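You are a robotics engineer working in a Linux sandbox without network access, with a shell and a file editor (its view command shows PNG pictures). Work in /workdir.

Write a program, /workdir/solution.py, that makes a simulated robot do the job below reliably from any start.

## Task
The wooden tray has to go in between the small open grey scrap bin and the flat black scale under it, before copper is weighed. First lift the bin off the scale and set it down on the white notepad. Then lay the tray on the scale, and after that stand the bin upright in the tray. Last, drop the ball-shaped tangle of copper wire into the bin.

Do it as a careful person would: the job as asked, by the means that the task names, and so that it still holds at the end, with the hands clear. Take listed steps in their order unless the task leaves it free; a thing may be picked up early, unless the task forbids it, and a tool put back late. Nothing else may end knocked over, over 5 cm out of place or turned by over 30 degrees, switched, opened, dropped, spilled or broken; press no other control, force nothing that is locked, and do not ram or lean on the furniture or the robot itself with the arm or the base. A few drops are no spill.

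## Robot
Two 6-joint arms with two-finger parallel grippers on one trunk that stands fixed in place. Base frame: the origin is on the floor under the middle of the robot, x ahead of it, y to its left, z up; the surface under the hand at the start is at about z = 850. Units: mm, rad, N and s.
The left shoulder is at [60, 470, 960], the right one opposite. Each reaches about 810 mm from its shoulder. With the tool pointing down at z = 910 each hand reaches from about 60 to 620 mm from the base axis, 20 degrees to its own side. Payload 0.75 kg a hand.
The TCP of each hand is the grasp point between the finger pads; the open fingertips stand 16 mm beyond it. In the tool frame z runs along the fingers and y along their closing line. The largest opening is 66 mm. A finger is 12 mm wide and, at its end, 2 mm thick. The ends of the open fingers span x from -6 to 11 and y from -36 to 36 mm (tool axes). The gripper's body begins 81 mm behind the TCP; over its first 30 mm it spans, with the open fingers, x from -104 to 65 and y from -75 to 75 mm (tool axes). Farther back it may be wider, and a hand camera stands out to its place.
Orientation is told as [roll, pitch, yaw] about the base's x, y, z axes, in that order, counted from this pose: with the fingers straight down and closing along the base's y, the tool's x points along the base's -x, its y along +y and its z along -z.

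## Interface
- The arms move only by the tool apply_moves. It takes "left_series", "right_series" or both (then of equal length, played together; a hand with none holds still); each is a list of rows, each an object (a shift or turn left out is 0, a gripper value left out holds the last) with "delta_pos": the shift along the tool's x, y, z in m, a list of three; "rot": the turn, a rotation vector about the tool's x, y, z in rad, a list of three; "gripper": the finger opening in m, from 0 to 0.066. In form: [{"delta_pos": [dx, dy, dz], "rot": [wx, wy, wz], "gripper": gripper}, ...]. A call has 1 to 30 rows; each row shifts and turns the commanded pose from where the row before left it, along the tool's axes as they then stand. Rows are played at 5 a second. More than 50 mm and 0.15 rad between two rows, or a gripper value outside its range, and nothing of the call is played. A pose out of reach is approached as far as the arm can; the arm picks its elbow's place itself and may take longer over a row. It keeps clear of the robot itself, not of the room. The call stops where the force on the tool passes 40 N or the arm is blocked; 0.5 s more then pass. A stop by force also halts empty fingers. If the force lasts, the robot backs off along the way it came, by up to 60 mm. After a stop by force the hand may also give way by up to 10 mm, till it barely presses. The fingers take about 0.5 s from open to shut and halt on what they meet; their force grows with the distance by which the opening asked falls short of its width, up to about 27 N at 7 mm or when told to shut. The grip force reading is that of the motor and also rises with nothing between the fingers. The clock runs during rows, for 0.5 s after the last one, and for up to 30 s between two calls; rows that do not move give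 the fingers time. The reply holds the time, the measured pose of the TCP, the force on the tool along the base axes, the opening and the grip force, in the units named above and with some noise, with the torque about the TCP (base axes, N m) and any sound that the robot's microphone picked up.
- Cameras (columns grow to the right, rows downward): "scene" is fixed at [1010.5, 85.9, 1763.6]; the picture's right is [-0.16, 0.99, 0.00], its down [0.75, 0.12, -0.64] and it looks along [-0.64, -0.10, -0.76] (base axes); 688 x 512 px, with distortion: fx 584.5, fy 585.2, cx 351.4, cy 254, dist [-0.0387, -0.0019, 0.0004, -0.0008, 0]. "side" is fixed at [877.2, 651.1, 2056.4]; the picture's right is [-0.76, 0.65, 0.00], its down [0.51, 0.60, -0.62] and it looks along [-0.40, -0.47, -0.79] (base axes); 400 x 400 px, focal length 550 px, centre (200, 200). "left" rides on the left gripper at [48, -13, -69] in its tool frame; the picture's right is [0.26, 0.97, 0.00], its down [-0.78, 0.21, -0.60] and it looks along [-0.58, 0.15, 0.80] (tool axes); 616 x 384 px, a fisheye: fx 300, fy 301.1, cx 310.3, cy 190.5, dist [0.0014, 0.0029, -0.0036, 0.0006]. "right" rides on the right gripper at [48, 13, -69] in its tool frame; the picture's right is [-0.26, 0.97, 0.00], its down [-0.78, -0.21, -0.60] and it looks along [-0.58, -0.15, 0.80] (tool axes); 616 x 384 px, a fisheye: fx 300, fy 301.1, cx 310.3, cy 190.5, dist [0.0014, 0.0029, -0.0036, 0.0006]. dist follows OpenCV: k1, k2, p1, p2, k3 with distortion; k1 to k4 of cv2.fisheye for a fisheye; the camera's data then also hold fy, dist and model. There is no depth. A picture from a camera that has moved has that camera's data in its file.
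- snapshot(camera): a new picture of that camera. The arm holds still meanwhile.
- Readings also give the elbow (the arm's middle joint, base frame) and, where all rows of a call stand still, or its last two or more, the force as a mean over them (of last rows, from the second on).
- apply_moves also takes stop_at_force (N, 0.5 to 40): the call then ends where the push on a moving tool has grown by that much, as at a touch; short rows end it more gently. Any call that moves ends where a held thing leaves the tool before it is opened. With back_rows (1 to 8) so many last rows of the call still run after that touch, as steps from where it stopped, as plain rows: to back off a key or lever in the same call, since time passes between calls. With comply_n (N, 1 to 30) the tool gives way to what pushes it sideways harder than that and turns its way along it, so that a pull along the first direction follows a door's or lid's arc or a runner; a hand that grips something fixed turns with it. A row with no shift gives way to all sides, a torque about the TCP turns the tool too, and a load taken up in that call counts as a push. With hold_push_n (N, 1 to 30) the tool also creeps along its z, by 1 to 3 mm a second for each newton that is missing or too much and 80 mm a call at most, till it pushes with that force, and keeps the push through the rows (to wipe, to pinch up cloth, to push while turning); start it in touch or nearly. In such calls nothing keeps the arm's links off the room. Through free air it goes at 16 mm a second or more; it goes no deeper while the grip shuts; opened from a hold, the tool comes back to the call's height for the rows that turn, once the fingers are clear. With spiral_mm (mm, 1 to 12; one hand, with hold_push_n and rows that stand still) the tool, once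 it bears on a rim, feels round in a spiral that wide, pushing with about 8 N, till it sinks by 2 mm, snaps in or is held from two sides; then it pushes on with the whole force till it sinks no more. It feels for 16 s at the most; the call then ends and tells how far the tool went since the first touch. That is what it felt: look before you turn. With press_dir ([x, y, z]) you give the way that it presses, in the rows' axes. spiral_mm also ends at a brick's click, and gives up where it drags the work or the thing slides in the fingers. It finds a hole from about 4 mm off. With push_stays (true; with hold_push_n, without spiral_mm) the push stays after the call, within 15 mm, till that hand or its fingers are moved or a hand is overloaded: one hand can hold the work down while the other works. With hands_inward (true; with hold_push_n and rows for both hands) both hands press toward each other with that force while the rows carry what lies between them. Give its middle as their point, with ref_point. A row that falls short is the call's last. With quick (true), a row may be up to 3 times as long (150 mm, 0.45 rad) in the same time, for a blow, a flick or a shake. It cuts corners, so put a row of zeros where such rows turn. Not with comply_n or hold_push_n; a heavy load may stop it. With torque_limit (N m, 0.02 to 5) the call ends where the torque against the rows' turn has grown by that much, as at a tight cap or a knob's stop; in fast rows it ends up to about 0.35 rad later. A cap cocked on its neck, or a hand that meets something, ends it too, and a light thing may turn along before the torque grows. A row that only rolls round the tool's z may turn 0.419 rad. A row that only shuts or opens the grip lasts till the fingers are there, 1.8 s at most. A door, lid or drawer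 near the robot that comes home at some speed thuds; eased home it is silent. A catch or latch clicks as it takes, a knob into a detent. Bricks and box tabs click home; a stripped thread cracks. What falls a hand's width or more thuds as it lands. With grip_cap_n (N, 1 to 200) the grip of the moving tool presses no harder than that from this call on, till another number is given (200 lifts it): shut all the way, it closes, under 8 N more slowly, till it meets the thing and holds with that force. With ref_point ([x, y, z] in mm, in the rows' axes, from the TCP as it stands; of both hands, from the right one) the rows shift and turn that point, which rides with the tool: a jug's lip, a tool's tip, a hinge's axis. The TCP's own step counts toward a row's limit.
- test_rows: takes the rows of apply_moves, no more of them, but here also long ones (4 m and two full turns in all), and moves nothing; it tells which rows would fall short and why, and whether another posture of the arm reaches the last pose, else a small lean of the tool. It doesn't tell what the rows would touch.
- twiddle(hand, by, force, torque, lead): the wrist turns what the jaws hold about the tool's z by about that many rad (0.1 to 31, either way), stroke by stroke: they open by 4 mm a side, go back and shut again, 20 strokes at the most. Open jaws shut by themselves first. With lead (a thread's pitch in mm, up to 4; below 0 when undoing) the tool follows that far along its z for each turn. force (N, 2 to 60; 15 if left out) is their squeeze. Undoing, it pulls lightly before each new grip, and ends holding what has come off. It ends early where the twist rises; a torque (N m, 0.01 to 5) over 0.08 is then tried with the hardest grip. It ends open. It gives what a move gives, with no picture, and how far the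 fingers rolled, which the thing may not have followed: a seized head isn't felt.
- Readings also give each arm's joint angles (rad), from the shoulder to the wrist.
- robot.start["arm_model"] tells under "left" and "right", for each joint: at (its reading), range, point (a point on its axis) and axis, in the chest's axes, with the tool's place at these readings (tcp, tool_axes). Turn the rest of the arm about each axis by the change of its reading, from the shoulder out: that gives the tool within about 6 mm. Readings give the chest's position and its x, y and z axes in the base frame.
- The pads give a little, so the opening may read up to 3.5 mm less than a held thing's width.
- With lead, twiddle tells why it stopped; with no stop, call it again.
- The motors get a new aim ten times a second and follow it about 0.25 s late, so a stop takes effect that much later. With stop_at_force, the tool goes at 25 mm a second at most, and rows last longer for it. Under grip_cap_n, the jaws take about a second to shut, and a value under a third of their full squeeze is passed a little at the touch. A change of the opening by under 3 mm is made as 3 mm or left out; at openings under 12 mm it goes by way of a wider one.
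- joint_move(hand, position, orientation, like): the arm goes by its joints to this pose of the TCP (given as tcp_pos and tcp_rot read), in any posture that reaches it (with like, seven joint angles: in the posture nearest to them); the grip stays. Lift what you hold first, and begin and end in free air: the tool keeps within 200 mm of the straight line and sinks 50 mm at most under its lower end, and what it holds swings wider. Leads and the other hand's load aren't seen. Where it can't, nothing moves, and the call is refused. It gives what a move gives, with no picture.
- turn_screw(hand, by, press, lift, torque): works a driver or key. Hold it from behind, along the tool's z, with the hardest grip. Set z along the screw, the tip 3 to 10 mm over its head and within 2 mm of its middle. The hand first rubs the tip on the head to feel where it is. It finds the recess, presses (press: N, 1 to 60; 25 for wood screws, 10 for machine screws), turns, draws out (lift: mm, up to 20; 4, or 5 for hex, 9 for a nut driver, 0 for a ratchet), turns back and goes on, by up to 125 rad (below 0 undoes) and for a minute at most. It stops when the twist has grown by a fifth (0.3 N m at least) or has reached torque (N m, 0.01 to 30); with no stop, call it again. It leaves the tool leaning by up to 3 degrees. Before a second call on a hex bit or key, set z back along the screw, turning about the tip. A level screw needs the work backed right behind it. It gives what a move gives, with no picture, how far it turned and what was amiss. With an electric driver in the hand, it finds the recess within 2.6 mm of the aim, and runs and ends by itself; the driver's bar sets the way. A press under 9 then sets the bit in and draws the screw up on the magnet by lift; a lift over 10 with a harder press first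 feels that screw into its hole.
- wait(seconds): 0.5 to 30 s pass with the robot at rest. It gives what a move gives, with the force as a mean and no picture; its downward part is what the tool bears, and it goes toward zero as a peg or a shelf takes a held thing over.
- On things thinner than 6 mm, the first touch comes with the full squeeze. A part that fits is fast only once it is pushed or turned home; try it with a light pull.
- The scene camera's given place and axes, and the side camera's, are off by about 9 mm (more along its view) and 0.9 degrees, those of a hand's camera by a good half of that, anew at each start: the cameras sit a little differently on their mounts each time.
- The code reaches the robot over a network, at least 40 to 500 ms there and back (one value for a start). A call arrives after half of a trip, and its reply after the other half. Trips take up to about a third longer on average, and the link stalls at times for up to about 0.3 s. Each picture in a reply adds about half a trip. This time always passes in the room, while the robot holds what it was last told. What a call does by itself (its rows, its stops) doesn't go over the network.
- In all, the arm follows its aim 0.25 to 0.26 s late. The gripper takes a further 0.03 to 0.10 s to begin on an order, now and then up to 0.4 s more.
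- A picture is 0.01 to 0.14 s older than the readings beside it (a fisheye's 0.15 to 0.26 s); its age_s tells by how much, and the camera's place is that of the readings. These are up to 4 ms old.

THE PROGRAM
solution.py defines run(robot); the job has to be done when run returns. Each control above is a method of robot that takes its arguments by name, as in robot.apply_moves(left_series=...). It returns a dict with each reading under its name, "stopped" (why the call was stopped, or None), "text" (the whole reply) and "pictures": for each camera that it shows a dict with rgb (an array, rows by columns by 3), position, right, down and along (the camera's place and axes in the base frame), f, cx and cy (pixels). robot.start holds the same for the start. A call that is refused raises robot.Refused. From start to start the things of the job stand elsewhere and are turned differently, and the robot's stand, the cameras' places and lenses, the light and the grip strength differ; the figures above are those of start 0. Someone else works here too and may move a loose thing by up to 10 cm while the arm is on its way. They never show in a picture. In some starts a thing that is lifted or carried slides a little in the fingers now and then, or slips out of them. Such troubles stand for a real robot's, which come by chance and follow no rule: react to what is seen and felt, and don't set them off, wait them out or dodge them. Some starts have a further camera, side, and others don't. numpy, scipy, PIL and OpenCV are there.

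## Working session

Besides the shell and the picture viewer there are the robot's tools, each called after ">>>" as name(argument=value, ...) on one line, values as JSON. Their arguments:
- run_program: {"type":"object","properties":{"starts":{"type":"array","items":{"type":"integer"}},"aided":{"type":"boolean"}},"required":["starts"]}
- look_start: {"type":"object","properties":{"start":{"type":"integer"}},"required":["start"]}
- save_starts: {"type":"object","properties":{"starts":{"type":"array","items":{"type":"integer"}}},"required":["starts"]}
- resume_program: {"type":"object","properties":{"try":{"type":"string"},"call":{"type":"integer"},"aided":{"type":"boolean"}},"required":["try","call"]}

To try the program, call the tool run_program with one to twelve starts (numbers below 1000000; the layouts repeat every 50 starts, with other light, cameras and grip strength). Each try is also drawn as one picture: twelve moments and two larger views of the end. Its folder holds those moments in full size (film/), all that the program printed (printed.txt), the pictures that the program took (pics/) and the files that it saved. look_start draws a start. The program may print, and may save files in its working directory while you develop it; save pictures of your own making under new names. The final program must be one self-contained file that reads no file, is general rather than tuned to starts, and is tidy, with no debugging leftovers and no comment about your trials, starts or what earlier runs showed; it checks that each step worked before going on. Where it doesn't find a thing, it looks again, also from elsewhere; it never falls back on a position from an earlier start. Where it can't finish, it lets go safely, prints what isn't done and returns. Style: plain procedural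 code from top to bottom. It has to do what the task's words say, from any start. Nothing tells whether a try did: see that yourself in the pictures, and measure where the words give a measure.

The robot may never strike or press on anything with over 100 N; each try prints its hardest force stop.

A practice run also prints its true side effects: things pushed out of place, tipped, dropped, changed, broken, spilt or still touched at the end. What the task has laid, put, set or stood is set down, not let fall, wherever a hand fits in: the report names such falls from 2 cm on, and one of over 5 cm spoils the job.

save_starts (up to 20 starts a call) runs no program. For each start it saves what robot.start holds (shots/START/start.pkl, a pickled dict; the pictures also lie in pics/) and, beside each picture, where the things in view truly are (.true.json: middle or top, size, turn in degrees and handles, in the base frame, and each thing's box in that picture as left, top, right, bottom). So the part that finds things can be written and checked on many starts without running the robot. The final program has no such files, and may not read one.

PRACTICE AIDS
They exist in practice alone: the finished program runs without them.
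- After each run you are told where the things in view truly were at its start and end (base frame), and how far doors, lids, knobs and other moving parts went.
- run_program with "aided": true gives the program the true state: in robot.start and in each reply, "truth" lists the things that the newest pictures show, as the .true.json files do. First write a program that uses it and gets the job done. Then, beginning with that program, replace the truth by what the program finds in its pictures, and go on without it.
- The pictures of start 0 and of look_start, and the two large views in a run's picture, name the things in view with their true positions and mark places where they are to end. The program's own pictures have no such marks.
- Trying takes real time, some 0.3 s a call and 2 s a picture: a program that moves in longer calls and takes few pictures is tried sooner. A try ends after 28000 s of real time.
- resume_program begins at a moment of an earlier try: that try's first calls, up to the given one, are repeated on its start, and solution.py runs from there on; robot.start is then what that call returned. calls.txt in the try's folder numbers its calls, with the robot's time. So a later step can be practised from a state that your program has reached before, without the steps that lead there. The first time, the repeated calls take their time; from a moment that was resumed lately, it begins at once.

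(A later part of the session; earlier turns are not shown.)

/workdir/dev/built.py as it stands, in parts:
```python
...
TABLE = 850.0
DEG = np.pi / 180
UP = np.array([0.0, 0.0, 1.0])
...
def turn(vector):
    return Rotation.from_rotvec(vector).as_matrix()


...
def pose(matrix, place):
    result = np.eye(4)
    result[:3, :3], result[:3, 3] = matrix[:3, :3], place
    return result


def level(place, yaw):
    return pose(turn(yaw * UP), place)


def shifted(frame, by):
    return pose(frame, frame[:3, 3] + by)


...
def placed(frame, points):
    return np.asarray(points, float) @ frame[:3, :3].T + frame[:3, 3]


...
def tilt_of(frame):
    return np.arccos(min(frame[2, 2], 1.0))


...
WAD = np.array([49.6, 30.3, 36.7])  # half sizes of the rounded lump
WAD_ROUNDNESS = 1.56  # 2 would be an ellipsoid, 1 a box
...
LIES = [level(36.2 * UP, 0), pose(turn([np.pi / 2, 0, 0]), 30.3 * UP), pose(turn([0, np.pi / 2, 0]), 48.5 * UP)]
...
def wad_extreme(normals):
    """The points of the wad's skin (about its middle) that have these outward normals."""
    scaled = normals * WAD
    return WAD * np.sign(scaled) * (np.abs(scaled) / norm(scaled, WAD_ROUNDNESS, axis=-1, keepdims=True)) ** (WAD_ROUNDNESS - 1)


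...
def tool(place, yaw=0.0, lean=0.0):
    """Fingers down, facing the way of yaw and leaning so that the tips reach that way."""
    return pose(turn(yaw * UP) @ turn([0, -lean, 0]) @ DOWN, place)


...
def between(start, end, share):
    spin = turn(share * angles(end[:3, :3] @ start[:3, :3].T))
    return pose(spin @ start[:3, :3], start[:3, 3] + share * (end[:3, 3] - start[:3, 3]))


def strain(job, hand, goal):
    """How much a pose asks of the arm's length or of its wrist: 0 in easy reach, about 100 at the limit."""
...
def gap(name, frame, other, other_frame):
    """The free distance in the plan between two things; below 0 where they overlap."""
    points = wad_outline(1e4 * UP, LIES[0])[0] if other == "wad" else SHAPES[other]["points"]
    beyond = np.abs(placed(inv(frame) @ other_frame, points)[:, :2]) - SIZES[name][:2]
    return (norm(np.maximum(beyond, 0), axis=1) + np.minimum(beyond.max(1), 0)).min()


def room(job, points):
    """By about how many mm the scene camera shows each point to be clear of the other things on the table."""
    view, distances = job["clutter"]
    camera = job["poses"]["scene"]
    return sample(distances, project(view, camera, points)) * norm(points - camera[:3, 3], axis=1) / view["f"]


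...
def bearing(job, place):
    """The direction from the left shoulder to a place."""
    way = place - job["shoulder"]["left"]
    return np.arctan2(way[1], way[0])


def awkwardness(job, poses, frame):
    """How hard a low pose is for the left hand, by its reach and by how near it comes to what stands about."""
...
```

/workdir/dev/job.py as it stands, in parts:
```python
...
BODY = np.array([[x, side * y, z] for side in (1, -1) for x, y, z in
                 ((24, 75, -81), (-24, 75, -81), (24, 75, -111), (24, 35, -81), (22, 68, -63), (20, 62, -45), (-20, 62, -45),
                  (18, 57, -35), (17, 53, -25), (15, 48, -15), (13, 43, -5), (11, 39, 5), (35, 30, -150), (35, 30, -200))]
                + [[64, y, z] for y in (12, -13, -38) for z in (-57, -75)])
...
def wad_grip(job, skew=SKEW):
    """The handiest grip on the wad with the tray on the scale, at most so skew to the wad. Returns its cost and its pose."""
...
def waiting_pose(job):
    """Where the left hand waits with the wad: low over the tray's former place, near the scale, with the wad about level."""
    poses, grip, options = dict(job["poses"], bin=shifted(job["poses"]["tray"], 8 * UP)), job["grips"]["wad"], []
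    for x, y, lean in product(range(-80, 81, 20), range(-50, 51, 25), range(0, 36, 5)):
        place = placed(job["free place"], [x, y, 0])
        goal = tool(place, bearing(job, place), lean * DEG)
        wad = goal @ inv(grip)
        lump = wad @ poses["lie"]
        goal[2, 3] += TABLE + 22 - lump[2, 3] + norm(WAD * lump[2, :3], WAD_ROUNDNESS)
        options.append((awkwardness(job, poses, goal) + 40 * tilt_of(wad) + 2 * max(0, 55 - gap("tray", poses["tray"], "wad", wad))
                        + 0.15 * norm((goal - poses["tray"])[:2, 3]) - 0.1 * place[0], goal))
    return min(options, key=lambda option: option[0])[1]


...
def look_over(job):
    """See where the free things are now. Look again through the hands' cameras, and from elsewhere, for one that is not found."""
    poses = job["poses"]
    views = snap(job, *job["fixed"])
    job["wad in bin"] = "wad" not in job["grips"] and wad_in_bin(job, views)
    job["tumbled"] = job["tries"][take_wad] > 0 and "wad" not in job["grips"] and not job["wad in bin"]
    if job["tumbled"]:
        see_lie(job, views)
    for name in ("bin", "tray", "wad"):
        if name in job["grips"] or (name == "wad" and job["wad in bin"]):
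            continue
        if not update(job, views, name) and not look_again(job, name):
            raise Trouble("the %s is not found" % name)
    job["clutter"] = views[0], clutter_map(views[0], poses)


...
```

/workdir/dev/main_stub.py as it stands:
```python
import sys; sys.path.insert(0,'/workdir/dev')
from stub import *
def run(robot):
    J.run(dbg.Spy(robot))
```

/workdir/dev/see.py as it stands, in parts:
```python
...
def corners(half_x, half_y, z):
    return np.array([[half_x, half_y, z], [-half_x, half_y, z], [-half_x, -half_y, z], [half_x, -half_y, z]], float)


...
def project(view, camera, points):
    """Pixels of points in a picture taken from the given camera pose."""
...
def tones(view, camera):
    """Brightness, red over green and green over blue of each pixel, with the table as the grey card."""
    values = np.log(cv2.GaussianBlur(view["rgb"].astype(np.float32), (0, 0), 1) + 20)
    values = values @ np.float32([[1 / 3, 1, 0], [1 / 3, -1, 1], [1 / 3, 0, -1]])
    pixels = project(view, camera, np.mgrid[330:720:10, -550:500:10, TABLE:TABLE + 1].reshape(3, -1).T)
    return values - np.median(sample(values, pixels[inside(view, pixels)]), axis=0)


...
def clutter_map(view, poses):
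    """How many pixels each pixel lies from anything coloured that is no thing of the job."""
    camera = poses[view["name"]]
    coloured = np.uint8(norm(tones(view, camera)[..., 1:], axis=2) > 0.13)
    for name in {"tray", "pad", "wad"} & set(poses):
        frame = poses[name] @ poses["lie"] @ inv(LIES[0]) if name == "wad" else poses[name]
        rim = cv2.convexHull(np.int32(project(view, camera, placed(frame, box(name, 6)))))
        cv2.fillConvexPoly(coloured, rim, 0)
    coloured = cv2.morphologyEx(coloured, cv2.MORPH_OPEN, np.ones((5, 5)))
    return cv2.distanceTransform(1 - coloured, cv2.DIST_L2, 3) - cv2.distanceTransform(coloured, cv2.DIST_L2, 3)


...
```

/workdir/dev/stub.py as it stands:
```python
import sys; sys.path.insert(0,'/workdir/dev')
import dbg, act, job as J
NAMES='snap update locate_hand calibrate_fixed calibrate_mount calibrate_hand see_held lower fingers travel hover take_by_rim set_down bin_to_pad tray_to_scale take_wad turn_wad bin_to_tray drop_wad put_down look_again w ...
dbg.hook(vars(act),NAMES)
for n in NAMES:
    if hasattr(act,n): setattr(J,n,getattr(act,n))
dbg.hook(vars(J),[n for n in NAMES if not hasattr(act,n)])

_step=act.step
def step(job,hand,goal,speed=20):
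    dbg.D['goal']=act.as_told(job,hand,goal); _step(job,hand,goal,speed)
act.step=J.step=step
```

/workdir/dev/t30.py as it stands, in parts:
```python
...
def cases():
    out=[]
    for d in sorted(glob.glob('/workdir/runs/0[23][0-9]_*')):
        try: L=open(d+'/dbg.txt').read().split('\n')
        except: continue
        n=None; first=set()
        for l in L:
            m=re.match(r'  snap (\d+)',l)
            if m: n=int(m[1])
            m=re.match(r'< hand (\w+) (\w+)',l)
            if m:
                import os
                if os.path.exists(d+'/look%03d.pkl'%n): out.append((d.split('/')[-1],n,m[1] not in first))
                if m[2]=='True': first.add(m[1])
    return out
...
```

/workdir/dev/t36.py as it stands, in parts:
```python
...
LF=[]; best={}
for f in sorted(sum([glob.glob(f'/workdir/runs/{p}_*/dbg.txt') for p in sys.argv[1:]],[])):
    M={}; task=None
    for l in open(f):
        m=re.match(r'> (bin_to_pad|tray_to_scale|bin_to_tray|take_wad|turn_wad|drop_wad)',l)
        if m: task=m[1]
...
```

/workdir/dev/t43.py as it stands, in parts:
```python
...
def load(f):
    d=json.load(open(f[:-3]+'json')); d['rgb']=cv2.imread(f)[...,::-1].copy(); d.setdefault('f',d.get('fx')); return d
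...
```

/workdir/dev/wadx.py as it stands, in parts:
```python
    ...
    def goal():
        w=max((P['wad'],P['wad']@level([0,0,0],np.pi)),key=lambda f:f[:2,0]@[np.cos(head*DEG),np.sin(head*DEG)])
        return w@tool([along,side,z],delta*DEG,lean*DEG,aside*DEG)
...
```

>>> run_program(starts=[303,305,306,310,313,314,320,322,325,331,332,337])

```text
start 303: the program ran to its end; ended at 417 s after 267 calls; force stops 0; side effects: none; picture: runs/048_start303/film.png
truly, at the start (base frame, mm): parts bin middle [460.0, -10.0, 931.0], turned 90.0 degrees; notepad middle [338.0, -266.0, 854.0], turned -177.0 degrees; wooden tray middle [370.0, 255.0, 865.0], turned 176.0 degrees; kitchen scale pan top [458.0, -10.0, 868.0], turned -90.0 degrees; wooden tray top [370.0, 255.0, 858.0], turned 176.0 degrees; tangled copper wad middle [591.0, 129.0, 886.0], turned -93.0 degrees; parts bin top [460.0, -10.0, 873.0], turned 90.0 degrees; kitchen scale middle [440.0, -10.0, 859.0], turned -90.0 degrees; steel rule middle [624.0, -514.0, 851.0], turned 122.0 degrees
truly, at the end (base frame, mm): parts bin middle [470.0, -40.0, 938.0], turned -179.0 degrees; notepad middle [338.0, -266.0, 854.0], turned -177.0 degrees; wooden tray middle [471.0, -38.0, 883.0], turned 90.0 degrees; tangled copper wad middle [488.0, 8.0, 916.0], turned -125.0 degrees; kitchen scale tare button middle [354.0, -65.0, 869.0], slid to -0.0 (shut 0.0, open 2.0); varnish tin lid middle [600.0, -260.0, 857.0], turned 90.0 degrees; copper wire hank middle [622.0, 290.0, 858.0], turned 42.0 degrees; kitchen scale middle [440.0, -10.0, 859.0], turned -90.0 degrees
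truly, parts that move: kitchen scale tare button slides from 0 (shut) to 2 (open) mm: -0 at the start, -0 to -0 on the way, -0 at the end; small red pliers handle turns from 0 (shut) to 32 (open) degrees: 0 at the start, 0 to 0 on the way, 0 at the end
The job is done.

start 305: the program ran to its end; ended at 459 s after 273 calls; force stops 0; side effects: none; picture: runs/048_start305/film.png
truly, at the start (base frame, mm): parts bin middle [460.0, 40.0, 931.0], turned 90.0 degrees; notepad middle [394.0, -256.0, 854.0], turned -10.0 degrees; wooden tray middle [366.0, 285.0, 865.0], turned 97.0 degrees; kitchen scale pan top [458.0, 40.0, 868.0], turned -90.0 degrees; wooden tray top [366.0, 285.0, 858.0], turned 97.0 degrees; tangled copper wad middle [590.0, 186.0, 886.0], turned -92.0 degrees; parts bin top [460.0, 40.0, 873.0], turned 90.0 degrees; kitchen scale middle [440.0, 40.0, 859.0], turned -90.0 degrees; steel rule middle [624.0, -464.0, 851.0], turned 122.0 degrees
truly, at the end (base frame, mm): parts bin middle [467.0, 17.0, 938.0], turned -180.0 degrees; notepad middle [394.0, -256.0, 854.0], turned -10.0 degrees; wooden tray middle [468.0, 22.0, 883.0], turned 90.0 degrees; tangled copper wad middle [470.0, 66.0, 916.0], turned -146.0 degrees; parts bin top [467.0, 17.0, 880.0], turned -180.0 degrees; kitchen scale tare button middle [354.0, -15.0, 869.0], slid to -0.0 (shut 0.0, open 2.0); kitchen scale middle [440.0, 40.0, 859.0], turned -90.0 degrees; varnish tin lid middle [600.0, -210.0, 857.0], turned 90.0 degrees; copper wire hank middle [622.0, 340.0, 858.0], turned 42.0 degrees
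truly, parts that move: kitchen scale tare button slides from 0 (shut) to 2 (open) mm: -0 at the start, -0 to -0 on the way, -0 at the end; small red pliers handle turns from 0 (shut) to 32 (open) degrees: 0 at the start, 0 to 0 on the way, 0 at the end
The job is done.

start 306: the program ran to its end; ended at 447 s after 274 calls; force stops 0; side effects: none; picture: runs/048_start306/film.png
truly, at the start (base frame, mm): parts bin middle [460.0, -10.0, 931.0], turned 90.0 degrees; notepad middle [374.0, -329.0, 854.0], turned 172.0 degrees; wooden tray middle [384.0, 272.0, 865.0], turned 177.0 degrees; kitchen scale pan top [458.0, -10.0, 868.0], turned -90.0 degrees; wooden tray top [384.0, 272.0, 858.0], turned 177.0 degrees; tangled copper wad middle [637.0, 136.0, 886.0], turned -85.0 degrees; parts bin top [460.0, -10.0, 873.0], turned 90.0 degrees; kitchen scale middle [440.0, -10.0, 859.0], turned -90.0 degrees; steel rule middle [624.0, -514.0, 851.0], turned 122.0 degrees
truly, at the end (base frame, mm): parts bin middle [468.0, -12.0, 938.0], turned -179.0 degrees; notepad middle [374.0, -329.0, 854.0], turned 172.0 degrees; wooden tray middle [470.0, -12.0, 883.0], turned 90.0 degrees; tangled copper wad middle [455.0, 19.0, 910.0], turned 18.0 degrees; kitchen scale tare button middle [354.0, -65.0, 869.0], slid to -0.0 (shut 0.0, open 2.0); varnish tin lid middle [600.0, -260.0, 857.0], turned 90.0 degrees; kitchen scale middle [440.0, -10.0, 859.0], turned -90.0 degrees; copper wire hank middle [622.0, 290.0, 858.0], turned 42.0 degrees
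truly, parts that move: kitchen scale tare button slides from 0 (shut) to 2 (open) mm: -0 at the start, -0 to -0 on the way, -0 at the end; small red pliers handle turns from 0 (shut) to 32 (open) degrees: 0 at the start, 0 to 0 on the way, 0 at the end
The job is done.

start 310: the program ran to its end; ended at 454 s after 309 calls; force stops 0; side effects: none; picture: runs/048_start310/film.png
truly, at the start (base frame, mm): parts bin middle [460.0, 40.0, 931.0], turned 90.0 degrees; notepad middle [341.0, -243.0, 854.0], turned -157.0 degrees; wooden tray middle [383.0, 373.0, 865.0], turned 74.0 degrees; kitchen scale pan top [458.0, 40.0, 868.0], turned -90.0 degrees; wooden tray top [383.0, 373.0, 858.0], turned 73.0 degrees; tangled copper wad middle [604.0, 176.0, 886.0], turned 83.0 degrees; parts bin top [460.0, 40.0, 873.0], turned 90.0 degrees; kitchen scale middle [440.0, 40.0, 859.0], turned -90.0 degrees; steel rule middle [624.0, -464.0, 851.0], turned 122.0 degrees
truly, at the end (base frame, mm): parts bin middle [469.0, 10.0, 938.0], turned 1.0 degrees; notepad middle [341.0, -243.0, 854.0], turned -157.0 degrees; wooden tray middle [471.0, 12.0, 883.0], turned 91.0 degrees; kitchen scale pan top [458.0, 40.0, 868.0], turned -90.0 degrees; wooden tray top [471.0, 12.0, 876.0], turned 91.0 degrees; tangled copper wad middle [449.0, -10.0, 910.0], turned -68.0 degrees; parts bin top [469.0, 10.0, 880.0], turned 1.0 degrees; kitchen scale tare button middle [354.0, -15.0, 869.0], slid to -0.0 (shut 0.0, open 2.0); kitchen scale middle [440.0, 40.0, 859.0], turned -90.0 degrees; varnish tin lid middle [600.0, -210.0, 857.0], turned 90.0 degrees; copper wire hank middle [622.0, 340.0, 858.0], turned 42.0 degrees
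truly, parts that move: kitchen scale tare button slides from 0 (shut) to 2 (open) mm: -0 at the start, -0 to -0 on the way, -0 at the end
Trouble: the right arm stopped in row 4 (right hand): the held thing left the tool; the commanded pose is now the measured one
The job is done.

start 313: the program ran to its end; ended at 449 s after 325 calls; force stops 0; side effects: none; picture: runs/048_start313/film.png
truly, at the start (base frame, mm): parts bin middle [460.0, -10.0, 931.0], turned 90.0 degrees; notepad middle [381.0, -249.0, 854.0], turned -172.0 degrees; wooden tray middle [400.0, 323.0, 865.0], turned 98.0 degrees; kitchen scale pan top [458.0, -10.0, 868.0], turned -90.0 degrees; wooden tray top [400.0, 323.0, 858.0], turned 98.0 degrees; tangled copper wad middle [628.0, 108.0, 886.0], turned 5.0 degrees; parts bin top [460.0, -10.0, 873.0], turned 90.0 degrees; kitchen scale middle [440.0, -10.0, 859.0], turned -90.0 degrees; steel rule middle [624.0, -514.0, 851.0], turned 122.0 degrees
truly, at the end (base frame, mm): parts bin middle [466.0, -17.0, 938.0], turned 180.0 degrees; notepad middle [381.0, -249.0, 854.0], turned -172.0 degrees; wooden tray middle [467.0, -14.0, 883.0], turned 90.0 degrees; tangled copper wad middle [437.0, 56.0, 929.0], turned 51.0 degrees; kitchen scale tare button middle [354.0, -65.0, 869.0], slid to -0.0 (shut 0.0, open 2.0); varnish tin lid middle [600.0, -260.0, 857.0], turned 90.0 degrees; copper wire hank middle [622.0, 290.0, 858.0], turned 42.0 degrees; kitchen scale middle [440.0, -10.0, 859.0], turned -90.0 degrees; green scrap carton middle [674.0, 354.0, 915.0], turned 51.0 degrees
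truly, parts that move: kitchen scale tare button slides from 0 (shut) to 2 (open) mm: -0 at the start, -0 to -0 on the way, -0 at the end; small red pliers handle turns from 0 (shut) to 32 (open) degrees: 0 at the start, 0 to 0 on the way, 0 at the end
Trouble: the right arm stopped in row 5 (right hand): the held thing left the tool; the commanded pose is now the measured one
The job is done.

start 314: the program ran to its end; ended at 368 s after 271 calls; force stops 0; side effects: none; picture: runs/048_start314/film.png
truly, at the start (base frame, mm): parts bin middle [460.0, -60.0, 931.0], turned 90.0 degrees; notepad middle [365.0, -306.0, 854.0], turned 114.0 degrees; wooden tray middle [367.0, 246.0, 865.0], turned 73.0 degrees; kitchen scale pan top [458.0, -60.0, 868.0], turned -90.0 degrees; wooden tray top [367.0, 246.0, 858.0], turned 73.0 degrees; tangled copper wad middle [629.0, 76.0, 886.0], turned 102.0 degrees; parts bin top [460.0, -60.0, 873.0], turned 90.0 degrees; kitchen scale middle [440.0, -60.0, 859.0], turned -90.0 degrees
truly, at the end (base frame, mm): parts bin middle [466.0, -67.0, 938.0], turned 180.0 degrees; notepad middle [365.0, -306.0, 854.0], turned 114.0 degrees; wooden tray middle [467.0, -68.0, 883.0], turned 90.0 degrees; kitchen scale pan top [458.0, -60.0, 868.0], turned -90.0 degrees; wooden tray top [467.0, -68.0, 876.0], turned 90.0 degrees; tangled copper wad middle [480.0, -16.0, 916.0], turned 67.0 degrees; parts bin top [466.0, -67.0, 880.0], turned 180.0 degrees; kitchen scale tare button middle [354.0, -115.0, 869.0], slid to -0.0 (shut 0.0, open 2.0); kitchen scale middle [440.0, -60.0, 859.0], turned -90.0 degrees; varnish tin lid middle [600.0, -310.0, 857.0], turned 90.0 degrees; copper wire hank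 middle [622.0, 240.0, 858.0], turned 42.0 degrees; green scrap carton middle [674.0, 304.0, 915.0], turned 51.0 degrees
truly, parts that move: kitchen scale tare button slides from 0 (shut) to 2 (open) mm: -0 at the start, -0 to -0 on the way, -0 at the end; small red pliers handle turns from 0 (shut) to 32 (open) degrees: 0 at the start, 0 to 0 on the way, 0 at the end
The job is done.

start 320: the program ran to its end; ended at 448 s after 305 calls; force stops 0; side effects: none; picture: runs/048_start320/film.png
truly, at the start (base frame, mm): parts bin middle [460.0, -10.0, 931.0], turned 90.0 degrees; notepad middle [390.0, -271.0, 854.0], turned 168.0 degrees; wooden tray middle [380.0, 321.0, 865.0], turned -99.0 degrees; kitchen scale pan top [458.0, -10.0, 868.0], turned -90.0 degrees; wooden tray top [380.0, 321.0, 858.0], turned -99.0 degrees; tangled copper wad middle [639.0, 115.0, 886.0], turned 1.0 degrees; parts bin top [460.0, -10.0, 873.0], turned 90.0 degrees; kitchen scale middle [440.0, -10.0, 859.0], turned -90.0 degrees; steel rule middle [624.0, -514.0, 851.0], turned 122.0 degrees
truly, at the end (base frame, mm): parts bin middle [468.0, -11.0, 938.0], turned 180.0 degrees; notepad middle [390.0, -271.0, 854.0], turned 168.0 degrees; wooden tray middle [467.0, -9.0, 883.0], turned -90.0 degrees; kitchen scale pan top [458.0, -10.0, 868.0], turned -90.0 degrees; tangled copper wad middle [465.0, 5.0, 916.0], turned 7.0 degrees; kitchen scale tare button middle [354.0, -65.0, 869.0], slid to -0.0 (shut 0.0, open 2.0); varnish tin lid middle [600.0, -260.0, 857.0], turned 90.0 degrees; copper wire hank middle [613.0, 306.0, 858.0], turned 37.0 degrees; kitchen scale middle [440.0, -10.0, 859.0], turned -90.0 degrees; green scrap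 carton middle [672.0, 365.0, 915.0], turned 45.0 degrees
truly, parts that move: kitchen scale tare button slides from 0 (shut) to 2 (open) mm: -0 at the start, -0 to -0 on the way, -0 at the end; small red pliers handle turns from 0 (shut) to 32 (open) degrees: 0 at the start, 0 to 0 on the way, 0 at the end
The job is done.

start 322: the program ran to its end; ended at 402 s after 319 calls; force stops 0; side effects: none; picture: runs/048_start322/film.png
truly, at the start (base frame, mm): parts bin middle [460.0, -10.0, 931.0], turned 90.0 degrees; notepad middle [366.0, -316.0, 854.0], turned -146.0 degrees; wooden tray middle [395.0, 230.0, 865.0], turned 180.0 degrees; kitchen scale pan top [458.0, -10.0, 868.0], turned -90.0 degrees; wooden tray top [395.0, 230.0, 858.0], turned 180.0 degrees; tangled copper wad middle [628.0, 159.0, 886.0], turned 92.0 degrees; parts bin top [460.0, -10.0, 873.0], turned 90.0 degrees; kitchen scale middle [440.0, -10.0, 859.0], turned -90.0 degrees; steel rule middle [624.0, -514.0, 851.0], turned 122.0 degrees
truly, at the end (base frame, mm): parts bin middle [473.0, -13.0, 938.0], turned 179.0 degrees; notepad middle [366.0, -316.0, 854.0], turned -146.0 degrees; wooden tray middle [472.0, -11.0, 883.0], turned 90.0 degrees; kitchen scale pan top [458.0, -10.0, 868.0], turned -90.0 degrees; wooden tray top [472.0, -11.0, 876.0], turned 90.0 degrees; tangled copper wad middle [503.0, 5.0, 916.0], turned 37.0 degrees; kitchen scale tare button middle [354.0, -65.0, 869.0], slid to -0.0 (shut 0.0, open 2.0); varnish tin lid middle [600.0, -260.0, 857.0], turned 90.0 degrees; kitchen scale middle [440.0, -10.0, 859.0], turned -90.0 degrees; copper wire hank middle [622.0, 290.0, 858.0], turned 42.0 degrees; green scrap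 carton middle [675.0, 354.0, 915.0], turned 51.0 degrees
truly, parts that move: kitchen scale tare button slides from 0 (shut) to 2 (open) mm: -0 at the start, -0 to -0 on the way, -0 at the end; small red pliers handle turns from 0 (shut) to 32 (open) degrees: 0 at the start, 0 to 0 on the way, 0 at the end
Trouble: the left arm stopped in row 5 (left hand): the held thing left the tool; the commanded pose is now the measured one
The job is done.

start 325: the program ran to its end; ended at 492 s after 321 calls; force stops 0; side effects: none; picture: runs/048_start325/film.png
truly, at the start (base frame, mm): parts bin middle [460.0, 40.0, 931.0], turned 90.0 degrees; notepad middle [358.0, -199.0, 854.0], turned -178.0 degrees; wooden tray middle [352.0, 334.0, 865.0], turned -86.0 degrees; kitchen scale pan top [458.0, 40.0, 868.0], turned -90.0 degrees; wooden tray top [352.0, 334.0, 858.0], turned -86.0 degrees; tangled copper wad middle [649.0, 185.0, 886.0], turned -177.0 degrees; parts bin top [460.0, 40.0, 873.0], turned 90.0 degrees; kitchen scale middle [440.0, 40.0, 859.0], turned -90.0 degrees; steel rule middle [624.0, -464.0, 851.0], turned 122.0 degrees
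truly, at the end (base frame, mm): parts bin middle [467.0, 40.0, 938.0], turned 1.0 degrees; notepad middle [358.0, -199.0, 854.0], turned -178.0 degrees; wooden tray middle [470.0, 41.0, 883.0], turned -90.0 degrees; kitchen scale pan top [458.0, 40.0, 868.0], turned -90.0 degrees; wooden tray top [470.0, 41.0, 876.0], turned -90.0 degrees; tangled copper wad middle [474.0, 90.0, 916.0], turned 53.0 degrees; parts bin top [467.0, 40.0, 880.0], turned 1.0 degrees; kitchen scale tare button middle [354.0, -15.0, 869.0], slid to -0.0 (shut 0.0, open 2.0); kitchen scale middle [440.0, 40.0, 859.0], turned -90.0 degrees; varnish tin lid middle [600.0, -210.0, 857.0], turned 90.0 degrees; copper wire hank middle [622.0, 340.0, 858.0], turned 42.0 degrees
truly, parts that move: kitchen scale tare button slides from 0 (shut) to 2 (open) mm: 1.1 at the start, -0 to 1.1 on the way, -0 at the end; small red pliers handle turns from 0 (shut) to 32 (open) degrees: 0 at the start, 0 to 0 on the way, 0 at the end
The job is done.

start 331: the program ran to its end; ended at 404 s after 322 calls; force stops 0; side effects: none; picture: runs/048_start331/film.png
truly, at the start (base frame, mm): parts bin middle [460.0, -10.0, 931.0], turned 90.0 degrees; notepad middle [369.0, -279.0, 854.0], turned -36.0 degrees; wooden tray middle [373.0, 249.0, 865.0], turned -111.0 degrees; kitchen scale pan top [458.0, -10.0, 868.0], turned -90.0 degrees; wooden tray top [373.0, 249.0, 858.0], turned -111.0 degrees; tangled copper wad middle [597.0, 139.0, 886.0], turned 176.0 degrees; parts bin top [460.0, -10.0, 873.0], turned 90.0 degrees; kitchen scale middle [440.0, -10.0, 859.0], turned -90.0 degrees
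truly, at the end (base frame, mm): parts bin middle [468.0, -24.0, 938.0], turned -180.0 degrees; notepad middle [369.0, -279.0, 854.0], turned -36.0 degrees; wooden tray middle [470.0, -21.0, 883.0], turned -90.0 degrees; tangled copper wad middle [471.0, 18.0, 916.0], turned -147.0 degrees; kitchen scale tare button middle [354.0, -65.0, 869.0], slid to -0.0 (shut 0.0, open 2.0); varnish tin lid middle [600.0, -260.0, 857.0], turned 90.0 degrees; copper wire hank middle [622.0, 290.0, 858.0], turned 42.0 degrees; kitchen scale middle [440.0, -10.0, 859.0], turned -90.0 degrees
truly, parts that move: kitchen scale tare button slides from 0 (shut) to 2 (open) mm: -0 at the start, -0 to -0 on the way, -0 at the end; small red pliers handle turns from 0 (shut) to 32 (open) degrees: 0 at the start, 0 to 0 on the way, 0 at the end
The job is done.

start 332: the program ran to its end; ended at 461 s after 341 calls; force stops 0; side effects: none; picture: runs/048_start332/film.png
truly, at the start (base frame, mm): parts bin middle [510.0, 40.0, 931.0], turned 90.0 degrees; notepad middle [472.0, -187.0, 854.0], turned -180.0 degrees; wooden tray middle [414.0, 313.0, 865.0], turned -178.0 degrees; kitchen scale pan top [508.0, 40.0, 868.0], turned -90.0 degrees; wooden tray top [414.0, 313.0, 858.0], turned -178.0 degrees; tangled copper wad middle [691.0, 169.0, 886.0], turned -22.0 degrees; parts bin top [510.0, 40.0, 873.0], turned 90.0 degrees; kitchen scale middle [490.0, 40.0, 859.0], turned -90.0 degrees
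truly, at the end (base frame, mm): parts bin middle [517.0, 23.0, 938.0], turned -179.0 degrees; notepad middle [471.0, -187.0, 854.0], turned 180.0 degrees; wooden tray middle [521.0, 22.0, 883.0], turned 90.0 degrees; tangled copper wad middle [487.0, 101.0, 931.0], turned -118.0 degrees; kitchen scale tare button middle [404.0, -15.0, 869.0], slid to -0.0 (shut 0.0, open 2.0); kitchen scale middle [490.0, 40.0, 859.0], turned -90.0 degrees
truly, parts that move: kitchen scale tare button slides from 0 (shut) to 2 (open) mm: -0 at the start, -0 to -0 on the way, -0 at the end; small red pliers handle turns from 0 (shut) to 32 (open) degrees: 0 at the start, 0 to 0 on the way, 0 at the end
The job is done.

start 337: the program ran to its end; ended at 426 s after 338 calls; force stops 0; side effects: none; picture: runs/048_start337/film.png
truly, at the start (base frame, mm): parts bin middle [510.0, -60.0, 931.0], turned 90.0 degrees; notepad middle [434.0, -301.0, 854.0], turned -7.0 degrees; wooden tray middle [449.0, 236.0, 865.0], turned -85.0 degrees; kitchen scale pan top [508.0, -60.0, 868.0], turned -90.0 degrees; wooden tray top [449.0, 236.0, 858.0], turned -85.0 degrees; tangled copper wad middle [653.0, 86.0, 886.0], turned 174.0 degrees; parts bin top [510.0, -60.0, 873.0], turned 90.0 degrees; kitchen scale middle [490.0, -60.0, 859.0], turned -90.0 degrees
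truly, at the end (base frame, mm): parts bin middle [520.0, -73.0, 938.0], turned 179.0 degrees; notepad middle [433.0, -301.0, 854.0], turned -8.0 degrees; wooden tray middle [519.0, -71.0, 883.0], turned -90.0 degrees; tangled copper wad middle [532.0, -33.0, 916.0], turned -131.0 degrees; kitchen scale tare button middle [404.0, -115.0, 869.0], slid to -0.0 (shut 0.0, open 2.0); kitchen scale middle [490.0, -60.0, 859.0], turned -90.0 degrees
truly, parts that move: kitchen scale tare button slides from 0 (shut) to 2 (open) mm: -0 at the start, -0 to -0 on the way, -0 at the end; small red pliers handle turns from 0 (shut) to 32 (open) degrees: 0 at the start, 0 to 0 on the way, 0 at the end
The job is done.
```

```bash
cd /workdir; cp solution.py dev/built_048.py; cp dev/main_stub.py solution.py; cat dev/carton.py | head -40
```

```text
import sys; sys.path.insert(0,'/workdir/dev')
import pickle,numpy as np,cv2
from see import *
CF=level([234,364,0],51*DEG)  # relative to the scale's middle
A,B=122,70
def carton_edges():
    r=corners(A,B,90); f=corners(A,B,0)
    E=[(r[i],r[(i+1)%4]) for i in range(4)]+[(r[i],f[i]) for i in range(4)]
    E+=[([-A,-40,90],[-A,-35,120]),([-A,-35,120],[-A,50,120]),([-A,50,120],[-A,52,90]),([-A,B,90],[-A+10,B,130]),([-A+10,B,130],[A,B,130])]
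    return np.array(E,float)
BOXES=[((-25,25),(-75,75),(-111,-81)),((-22,25),(-62,62),(-81,-45)),((30,65),(-35,10),(-95,-56)),((-35,35),(-35,35),(-200,-111)),((-104,-25),(-30,30),(-125,-95))]
def box_edges(b):
    P=np.array([[x,y,z] for x in b[0] for y in b[1] for z in b[2]],float)
    return np.array([(P[i],P[j]) for i in range(8) for j in range(i) if bin(i^j).count('1')==1])
if __name__=='__main__':
    import glob,act
    ims=[]
    for f,k,crop in ((sorted(glob.glob('runs/012_start3/look*.pkl'))[1],0,(200,512,300,688)),('runs/010_start0/look010.pkl',None,None),('runs/010_start0/look007.pkl',1,(150,400,50,300))):
        if k is None: J0=pickle.load(open(f,'rb'))['job']; continue
        L=pickle.load(open(f,'rb')); J=L['job'] if k==0 else J0; v=L['views'][k]; s=624/(crop[1]-crop[0])
        im=cv2.resize(v['rgb'][crop[0]:crop[1],crop[2]:crop[3]],None,fx=s,fy=s,interpolation=cv2.INTER_CUBIC)
        sc=J['poses']['scale'] if 'scale' in J['poses'] else J['poses']['bin']@level([-20,0,-18],0)
        def dr(E,c):
            for e in E:
                p=(project(v,J['poses'][v['name']],e)-[crop[2],crop[0]]+.5)*s-.5; cv2.line(im,tuple(map(int,p[0])),tuple(map(int,p[1])),c,1,cv2.LINE_AA)
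        dr(placed(sc@CF,carton_edges()),(0,255,255))
        if k==0:
            for b in BOXES: dr(placed(act.hand_pose(J,'left'),box_edges(b)),(255,255,0))
        ims.append(im)
    cv2.imwrite('dev/a.jpg',np.hstack(ims)[...,::-1])
```

>>> run_program(starts=[320], aided=true)

```text
start 320: the program ran to its end; ended at 471 s after 299 calls; force stops 0; side effects: none; picture: runs/049_start320/film.png
truly, at the start (base frame, mm): parts bin middle [460.0, -10.0, 931.0], turned 90.0 degrees; notepad middle [390.0, -271.0, 854.0], turned 168.0 degrees; wooden tray middle [380.0, 321.0, 865.0], turned -99.0 degrees; kitchen scale pan top [458.0, -10.0, 868.0], turned -90.0 degrees; wooden tray top [380.0, 321.0, 858.0], turned -99.0 degrees; tangled copper wad middle [639.0, 115.0, 886.0], turned 1.0 degrees; parts bin top [460.0, -10.0, 873.0], turned 90.0 degrees; kitchen scale middle [440.0, -10.0, 859.0], turned -90.0 degrees; steel rule middle [624.0, -514.0, 851.0], turned 122.0 degrees
truly, at the end (base frame, mm): parts bin middle [468.0, -12.0, 938.0], turned 180.0 degrees; notepad middle [390.0, -271.0, 854.0], turned 168.0 degrees; wooden tray middle [468.0, -11.0, 883.0], turned -90.0 degrees; kitchen scale pan top [458.0, -10.0, 868.0], turned -90.0 degrees; wooden tray top [468.0, -11.0, 876.0], turned -90.0 degrees; tangled copper wad middle [451.0, 33.0, 916.0], turned 13.0 degrees; parts bin top [468.0, -12.0, 880.0], turned 180.0 degrees; kitchen scale tare button middle [354.0, -65.0, 869.0], slid to -0.0 (shut 0.0, open 2.0); copper wire hank middle [611.0, 309.0, 858.0], turned 36.0 degrees; varnish tin lid middle [600.0, -260.0, 857.0], turned 90.0 degrees; kitchen scale middle [440.0, -10.0, 859.0], turned -90.0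 degrees; green scrap carton middle [671.0, 366.0, 915.0], turned 44.0 degrees
truly, parts that move: kitchen scale tare button slides from 0 (shut) to 2 (open) mm: -0 at the start, -0 to -0 on the way, -0 at the end; small red pliers handle turns from 0 (shut) to 32 (open) degrees: 0 at the start, 0 to 0 on the way, 0 at the end
The job is done.
```

```bash
cd /workdir; cp dev/built_048.py solution.py; grep -n "moved" -B32 runs/049_start320/dbg.txt | cut -c1-130 | grep -v "^[0-9]*-> fingers\|< fingers" | head -60; ls runs/049_start320/look* | tr '\n' ' ' | sed 's#runs/049_start320/##g'
```

```text
249-  #185 t294.0 l n5 [637.3 116.2 974.2] [  3.4 -44.8 -36. ] cmd [ 81.3 -50.3 -38.6] miss [ 3.1 -0.7  2.2] p0.3 g65.7/0 F[-20  1
250-  #186 t295.5 l n4 [633.4 117.6 944.2] [  3.4 -44.4 -35.6] cmd [ -6.4   0.7 -35.5] miss [ 0.2  2.1 -0. ] p1.7 g65.7/0 F[ 3 -2 
251-  snap 190 scene side left
252-< update True  | wad [629.5 109.7 886. ] y123.8 t0.0 (e [-0.   0.   0.1] -1 T0)
253-< hand left True [-6.3 -1.4  4.2] [-2.1  1.2  1.6] by [1.1 1.4 0.1]
254-  #191 t299.8 l n2 [632.7 114.8 940.7] [  3.4 -44.9 -35.9] cmd [-1.8 -3.9 -3.9] miss [1.1 1.1 1.5] p1.1 g65.7/0 F[ 3 -1  6]
255-> lower left [625.3 112.3 893.3] 0 8
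256-  #192 t301.6 l n5 [631.5 112.8 927.9] [  3.5 -45.  -36.1] cmd [ -1.2  -1.2 -12. ] miss [-0.  -0.8 -0.8] p2.1 g65.7/0 F[ 4 -2 
257-  #193 t303.3 l n5 [631.  113.2 916.8] [  3.5 -44.9 -36.1] cmd [ -0.1   0.7 -12. ] miss [-0.4 -0.3  0.9] p0.7 g65.7/0 F[ 4 -2 
258-  #194 t305.0 l n5 [631.4 112.8 904.3] [  3.5 -44.9 -36.1] cmd [  0.3   0.2 -12. ] miss [ 0.1 -0.6 -0.5] p1.3 g65.7/0 F[ 3 -3 
259-  #195 t306.6 l n4 [630.  112.9 894.3] [  3.  -44.7 -35.8] cmd [ -0.3   0.4 -11.1] miss [-1.1 -0.3  1.1] p2.5 g65.7/0 F[ 2 -2 
260-  #196 t307.9 l n3 [630.5 112.6 888.6] [  3.5 -44.9 -36.8] cmd [ 1.   0.2 -4. ] miss [-0.5 -0.5 -1.7] p2.9 g65.7/0 F[ 2 -2  8]
261-  #197 t308.8 l n1 [628.6 113.9 885.9] [  3.4 -44.  -36.7] cmd [0.  0.  9.7] miss [ -1.9   1.3 -12.4] p-3.8 g65.7/0 F[-6  3 -2
262-< lower -0.5002824318992225
264-  #198 t310.6 l n4 [628.9 115.  886.2] [  3.4 -43.7 -36.4] cmd [0. 0. 0.] miss [0.3 1.1 0.3] p-2.1 g61.0/33 F[-5  2  0]
266-  #199 t312.4 l n4 [630.  114.1 903.9] [  3.4 -43.6 -36.4] cmd [ 2.4 -1.5 45.1] miss [ 1.1 -0.9 -2.3] p-10.6 g61.0/33 F[  0   
267-  #200 t313.9 l n4 [627.9 115.  926.2] [  4.  -48.1 -36.9] cmd [-3.3  2.3 17.1] miss [-1.7  0.3 -1.3] p-9.7 g61.0/32 F[ 22 -12
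268-  #201 t315.4 l n4 [628.2 114.3 951.5] [  4.5 -53.6 -38. ] cmd [ 1.  -0.4 24.9] miss [-0.7 -0.3  0.4] p-9.1 g61.0/33 F[ 20 -13
269-  #202 t317.2 l n5 [606.7 144.9 951.9] [  2.9 -52.1 -34.4] cmd [-21.   30.2  -0.1] miss [-0.5  0.4  0.5] p-10.2 g61.0/33 F[ 18
270-  #203 t318.9 l n5 [586.5 173.2 955.3] [  3.  -50.1 -32.7] cmd [-20.4  29.7  -0.3] miss [ 0.2 -1.4  3.7] p-11.2 g61.0/33 F[ 17
271-  #204 t320.6 l n5 [565.6 205.3 953.6] [  2.8 -47.8 -29.8] cmd [-21.   31.9  -3.6] miss [0.1 0.2 1.9] p-11.2 g61.0/34 F[ 15 -1
272-  #205 t322.3 l n5 [544.9 234.  954.2] [  2.4 -45.5 -27.7] cmd [-20.8  30.2  -1.6] miss [ 0.1 -1.5  2.2] p-11.1 g61.0/33 F[14 
273-  #206 t324.1 l n5 [524.5 267.1 953.8] [  1.9 -43.6 -24.8] cmd [-20.8  32.   -2.1] miss [0.4 1.1 1.7] p-11.6 g61.0/33 F[14 -7 
274-  #207 t325.8 l n5 [503.  296.8 953.2] [  1.8 -41.5 -22.6] cmd [-21.3  29.3  -1.7] miss [-0.2  0.4  1.1] p-12.3 g61.0/33 F[13 
275-  #208 t327.5 l n5 [481.9 326.5 952.5] [  1.7 -39.3 -20.3] cmd [-20.6  30.2  -1. ] miss [-0.6 -0.4  0.3] p-12.1 g61.0/33 F[14 
276-  #209 t329.2 l n5 [462.2 357.  953.5] [  2.2 -37.  -18.5] cmd [-20.3  31.1  -0.2] miss [ 0.6 -0.6  1.2] p-12.7 g61.0/33 F[13 
277-  #210 t331.0 l n5 [440.9 388.3 952.9] [  2.6 -35.4 -16.5] cmd [-21.6  31.3  -1.4] miss [0.1 0.1 0.6] p-13.9 g61.0/33 F[15 -3 
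278-  #211 t332.5 l n4 [439.3 391.2 930.6] [  2.7 -34.3 -16.1] cmd [ -1.1   0.4 -33.4] miss [-1.6  2.7 -2. ] p-1.5 g61.0/32 F[1 0 
279-  #212 t333.9 l n3 [441.5 388.6 913.7] [  2.3 -34.7 -16.2] cmd [  1.4  -2.9 -18.2] miss [0.8 0.3 1.3] p-0.7 g61.0/33 F[ 1 -1  
280-> travel right [ 290. -310. 1130.]
281:* moved green scrap carton [-3. 12.  0.]
look007.pkl look010.pkl look013.pkl look016.pkl look024.pkl look037.pkl look044.pkl look053.pkl look057.pkl look068.pkl look079.pkl look089.pkl look102.pkl look113.pkl look116.pkl look125.pkl look138.pkl look142.pkl look153.pkl look160.pkl look169.pkl look180.pkl look190.pkl look215.pkl look222.pkl look235.pkl look242.pkl look250.pkl look262.pkl look273.pkl look281.pkl look299.pkl 
```

```bash
cd /workdir/dev; cat > t48.py <<'E'
"""clearance of the carried wad and fingers from the carton, for the planned way to the waiting pose"""
import sys,pickle,glob,re,numpy as np
from job import *
import job as J
np.set_printoptions(precision=0,suppress=True,linewidth=200)
CF=level([234,364,0],51*DEG)
def carton_gap(job,pts):
    b=np.abs(placed(inv(job['poses']['scale']@CF),pts)[:,:2])-[122,70]; return (norm(np.maximum(b,0),axis=1)+np.minimum(b.max(1),0)).min()
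def cases(runs):
    seen=set()
    for f in sorted(sum([glob.glob(f'/workdir/runs/{p}_*/dbg.txt') for p in runs],[]),reverse=True):
        s=int(f.split('/')[-2][9:]); task=None; n=None
        if s%50 in seen: continue
        for l in open(f):
            m=re.match(r'> (bin_to_pad|tray_to_scale|bin_to_tray|take_wad|turn_wad|drop_wad)',l)
            if m: task=m[1]
            m=re.match(r'  snap (\d+) scene.* left',l)
            if m and task=='take_wad': n=int(m[1])
        if n is None: continue
        try: job=pickle.load(open(f.replace('dbg.txt','look%03d.pkl'%n),'rb'))['job']
        except FileNotFoundError: continue
        if 'clutter' not in job or 'free place' not in job: continue
        job['poses'].setdefault('lie',LIES[0]); seen.add(s%50); yield s,job
if __name__=='__main__':
  for s,job in sorted(cases(['02?','03?','04?']),key=lambda c:c[0]%50):
    now=wad_grip(job)[1]; job['grips']={'wad':inv(job['poses']['wad'])@now}
    up=shifted(now,65*UP)@pose(turn([0,-10*DEG,0]),[0,0,0])
    way=[up,*J.waiting_path(job,up)] if hasattr(J,'waiting_path') else [up,shifted(waiting_pose(job),40*UP)]
    lump=placed(LIES[0],wad_extreme(np.random.default_rng(0).normal(size=(200,3))))
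    g=[carton_gap(job,np.vstack([placed(F@inv(job['grips']['wad']),lump),placed(F,BODY[placed(F,BODY)[:,2]<TABLE+130])])) for a,b in zip(way,way[1:]) for F in (between(a,b,t) for t in np.linspace(0,1,12))]
    print(s%50,*[w[:2,3] for w in way],'g0 %.0f min %.0f'%(g[0],min(g)),'st %.0f'%max(strain(job,'left',w) for w in way))
E
python3 t48.py
```

```text
Traceback (most recent call last):
  File "/workdir/dev/t48.py", line 28, in <module>
    way=[up,*J.waiting_path(job,up)] if hasattr(J,'waiting_path') else [up,shifted(waiting_pose(job),40*UP)]
                                                                                   ~~~~~~~~~~~~^^^^^
  File "/workdir/dev/job.py", line 112, in waiting_pose
    place = placed(job["free place"], [x, y, 0])
  File "/workdir/dev/see.py", line 47, in placed
    return np.asarray(points, float) @ frame[:3, :3].T + frame[:3, 3]
                                       ~~~~~^^^^^^^^
IndexError: too many indices for array: array is 1-dimensional, but 2 were indexed
```

```bash
cd /workdir/dev; sed -i "s/        job\['poses'\].setdefault('lie',LIES\[0\]); seen/        if job['free place'].ndim==1: job['free place']=pickle.load(open(sorted(glob.glob(f.replace('dbg.txt','look*.pkl')))[4],'rb'))['job']['poses']['tray']\n&/" t48.py; python3 t48.py 2>&1 | tail -45
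```

```text
1 [622.  88.] [439. 185.] g0 38 min 38 st 4
2 [650. 153.] [351. 280.] g0 38 min 38 st 14
3 [583. 138.] [446. 204.] g0 56 min 56 st 0
4 [647. 116.] [459. 206.] g0 20 min 20 st 0
5 [577. 172.] [412. 239.] g0 60 min 60 st 0
6 [627. 141.] [462. 220.] g0 31 min 31 st 0
7 [559.  89.] [419. 153.] g0 58 min 58 st 0
8 [639. 168.] [458. 409.] g0 35 min -7 st 0
9 [359. 254.] [431. 232.] g0 145 min 92 st 0
10 [607. 178.] [448. 398.] g0 66 min 11 st 1
11 [612.  91.] [476. 176.] g0 37 min 37 st 6
12 [609. 186.] [468. 241.] g0 48 min 48 st 0
13 [614. 114.] [456. 252.] g0 42 min 41 st 0
14 [612.  65.] [389. 160.] g0 55 min 52 st 18
16 [701. 183.] [516. 283.] g0 30 min 30 st 13
17 [644.  79.] [403. 227.] g0 47 min 31 st 16
18 [672. 173.] [498. 336.] g0 58 min 41 st 0
20 [625. 112.] [434. 386.] g0 28 min -1 st 0
22 [621. 154.] [479. 224.] g0 27 min 23 st 0
25 [660. 190.] [415. 277.] g0 36 min 36 st 9
26 [670. 152.] [502. 254.] g0 47 min 47 st 3
27 [651. 191.] [470. 326.] g0 51 min 50 st 0
28 [610. 117.] [446. 203.] g0 62 min 62 st 0
29 [635. 155.] [424. 256.] g0 44 min 44 st 0
30 [634.  91.] [412. 223.] g0 41 min 41 st 2
31 [594. 142.] [421. 231.] g0 37 min 37 st 0
32 [671. 188.] [486. 294.] g0 34 min 34 st 2
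33 [614. 135.] [445. 219.] g0 57 min 57 st 0
34 [638.  93.] [436. 211.] g0 34 min 34 st 5
35 [611.  79.] [390. 153.] g0 49 min 49 st 7
36 [581. 142.] [462. 237.] g0 63 min 57 st 1
37 [650.  94.] [516. 187.] g0 42 min 42 st 13
38 [626. 131.] [420. 224.] g0 32 min 32 st 9
39 [631. 183.] [434. 273.] g0 34 min 34 st 7
```

```bash
cd /workdir/dev; cat > t49.py <<'E'
from t48 import *
ims=[]
for s,job in cases(['049','02?','03?','04?']):
    if s%50 not in (20,8): continue
    now=wad_grip(job)[1]; grip=inv(job['poses']['wad'])@now
    poses=dict(job["poses"], bin=shifted(job["poses"]["tray"], 8 * UP)); O=[]
    for x,y,lean in product((-80,0,80),(-50,50),(35,)):
        place = placed(job["free place"], [x, y, 0]); goal = tool(place, bearing(job, place), lean * DEG); wad = goal @ inv(grip); lump = wad @ poses["lie"]
        goal[2, 3] += TABLE + 22 - lump[2, 3] + norm(WAD * lump[2, :3], WAD_ROUNDNESS); pts=placed(goal,BODY)
        print(s,place,'awk %.0f room %.0f strain %.0f tilt %.0f gap %.0f'%(awkwardness(job,poses,goal),room(job,pts[pts[:,2]<TABLE+130]).min(),strain(job,'left',goal),tilt_of(wad)/DEG,gap('tray',poses['tray'],'wad',wad)))
    v,d=job['clutter']; im=v['rgb'].copy(); im[d<=0]=im[d<=0]//2+[127,0,127]; ims.append(im[100:])
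cv2.imwrite('a.jpg',np.hstack(ims)[...,::-1])
E
python3 t49.py
```

```text
320 [410. 228. 850.] awk 58 room -4 strain 0 tilt 10 gap 65
320 [311. 243. 850.] awk 50 room -2 strain 0 tilt 10 gap 88
320 [422. 307. 850.] awk 52 room -3 strain 0 tilt 10 gap 146
320 [323. 322. 850.] awk 60 room -5 strain 0 tilt 10 gap 163
320 [434. 386. 850.] awk 8 room 10 strain 0 tilt 10 gap 229
320 [335. 401. 850.] awk 44 room -1 strain 0 tilt 10 gap 245
8 [423. 274. 849.] awk 60 room -5 strain 0 tilt 5 gap 72
8 [326. 299. 849.] awk 58 room -4 strain 0 tilt 5 gap 96
8 [443. 351. 849.] awk 39 room 1 strain 0 tilt 5 gap 155
8 [346. 376. 849.] awk 60 room -5 strain 0 tilt 5 gap 179
8 [463. 428. 849.] awk 0 room 24 strain 0 tilt 5 gap 238
8 [366. 453. 849.] awk 60 room -4 strain 0 tilt 5 gap 263
```

View /workdir/dev/a.jpg

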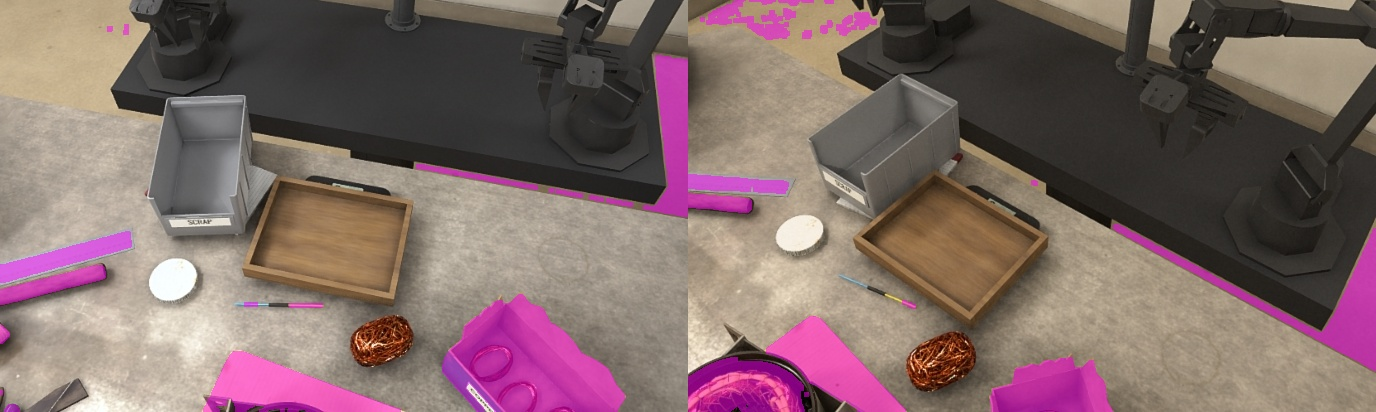

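```bash
cd /workdir/dev; python3 - <<'E'
s=open('see.py').read()
old='''    """How many pixels each pixel lies from anything coloured that is no thing of the job."""
    camera = poses[view["name"]]
    coloured = np.uint8(norm(tones(view, camera)[..., 1:], axis=2) > 0.13)
'''
new='''    """How many pixels each pixel lies from anything coloured, but for the things of the job and the floor behind the scale."""
    camera = poses[view["name"]]
    coloured = np.uint8(norm(tones(view, camera)[..., 1:], axis=2) > 0.13)
    floor = corners(350, 800, TABLE) + [poses["scale"][0, 3] - 450, 100, 0]
    cv2.fillConvexPoly(coloured, np.int32(project(view, camera, floor)), 0)
'''
assert old in s
open('see.py','w').write(s.replace(old,new))
s=open('job.py').read()
old='''        options.append((awkwardness(job, poses, goal) + 40 * tilt_of(wad) + 2 * max(0, 55 - gap("tray", poses["tray"], "wad", wad))
                        + 0.15 * norm((goal - poses["tray"])[:2, 3]) - 0.1 * place[0], goal))
'''
new='''        way = np.linspace([*poses["wad"][:2, 3], TABLE + 100], [*lump[:2, 3], TABLE + 100], 8)
        options.append((awkwardness(job, poses, goal) + 40 * tilt_of(wad) + 2 * max(0, 55 - gap("tray", poses["tray"], "wad", wad))
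                        + 0.3 * np.maximum(0, 75 - room(job, way)).sum()
                        + 0.15 * norm((goal - poses["tray"])[:2, 3]) - 0.1 * place[0], goal))
'''
assert old in s
open('job.py','w').write(s.replace(old,new))
s=open('t48.py').read()
s=s.replace("seen.add(s%50); yield","job['clutter']=job['clutter'][0],clutter_map(job['clutter'][0],job['poses']); seen.add(s%50); yield")
open('t48.py','w').write(s)
E
python3 t48.py 2>&1 | paste - - | column -t -s$'\t'; python3 t49.py >/dev/null
```

```text
bash: column: command not found
```

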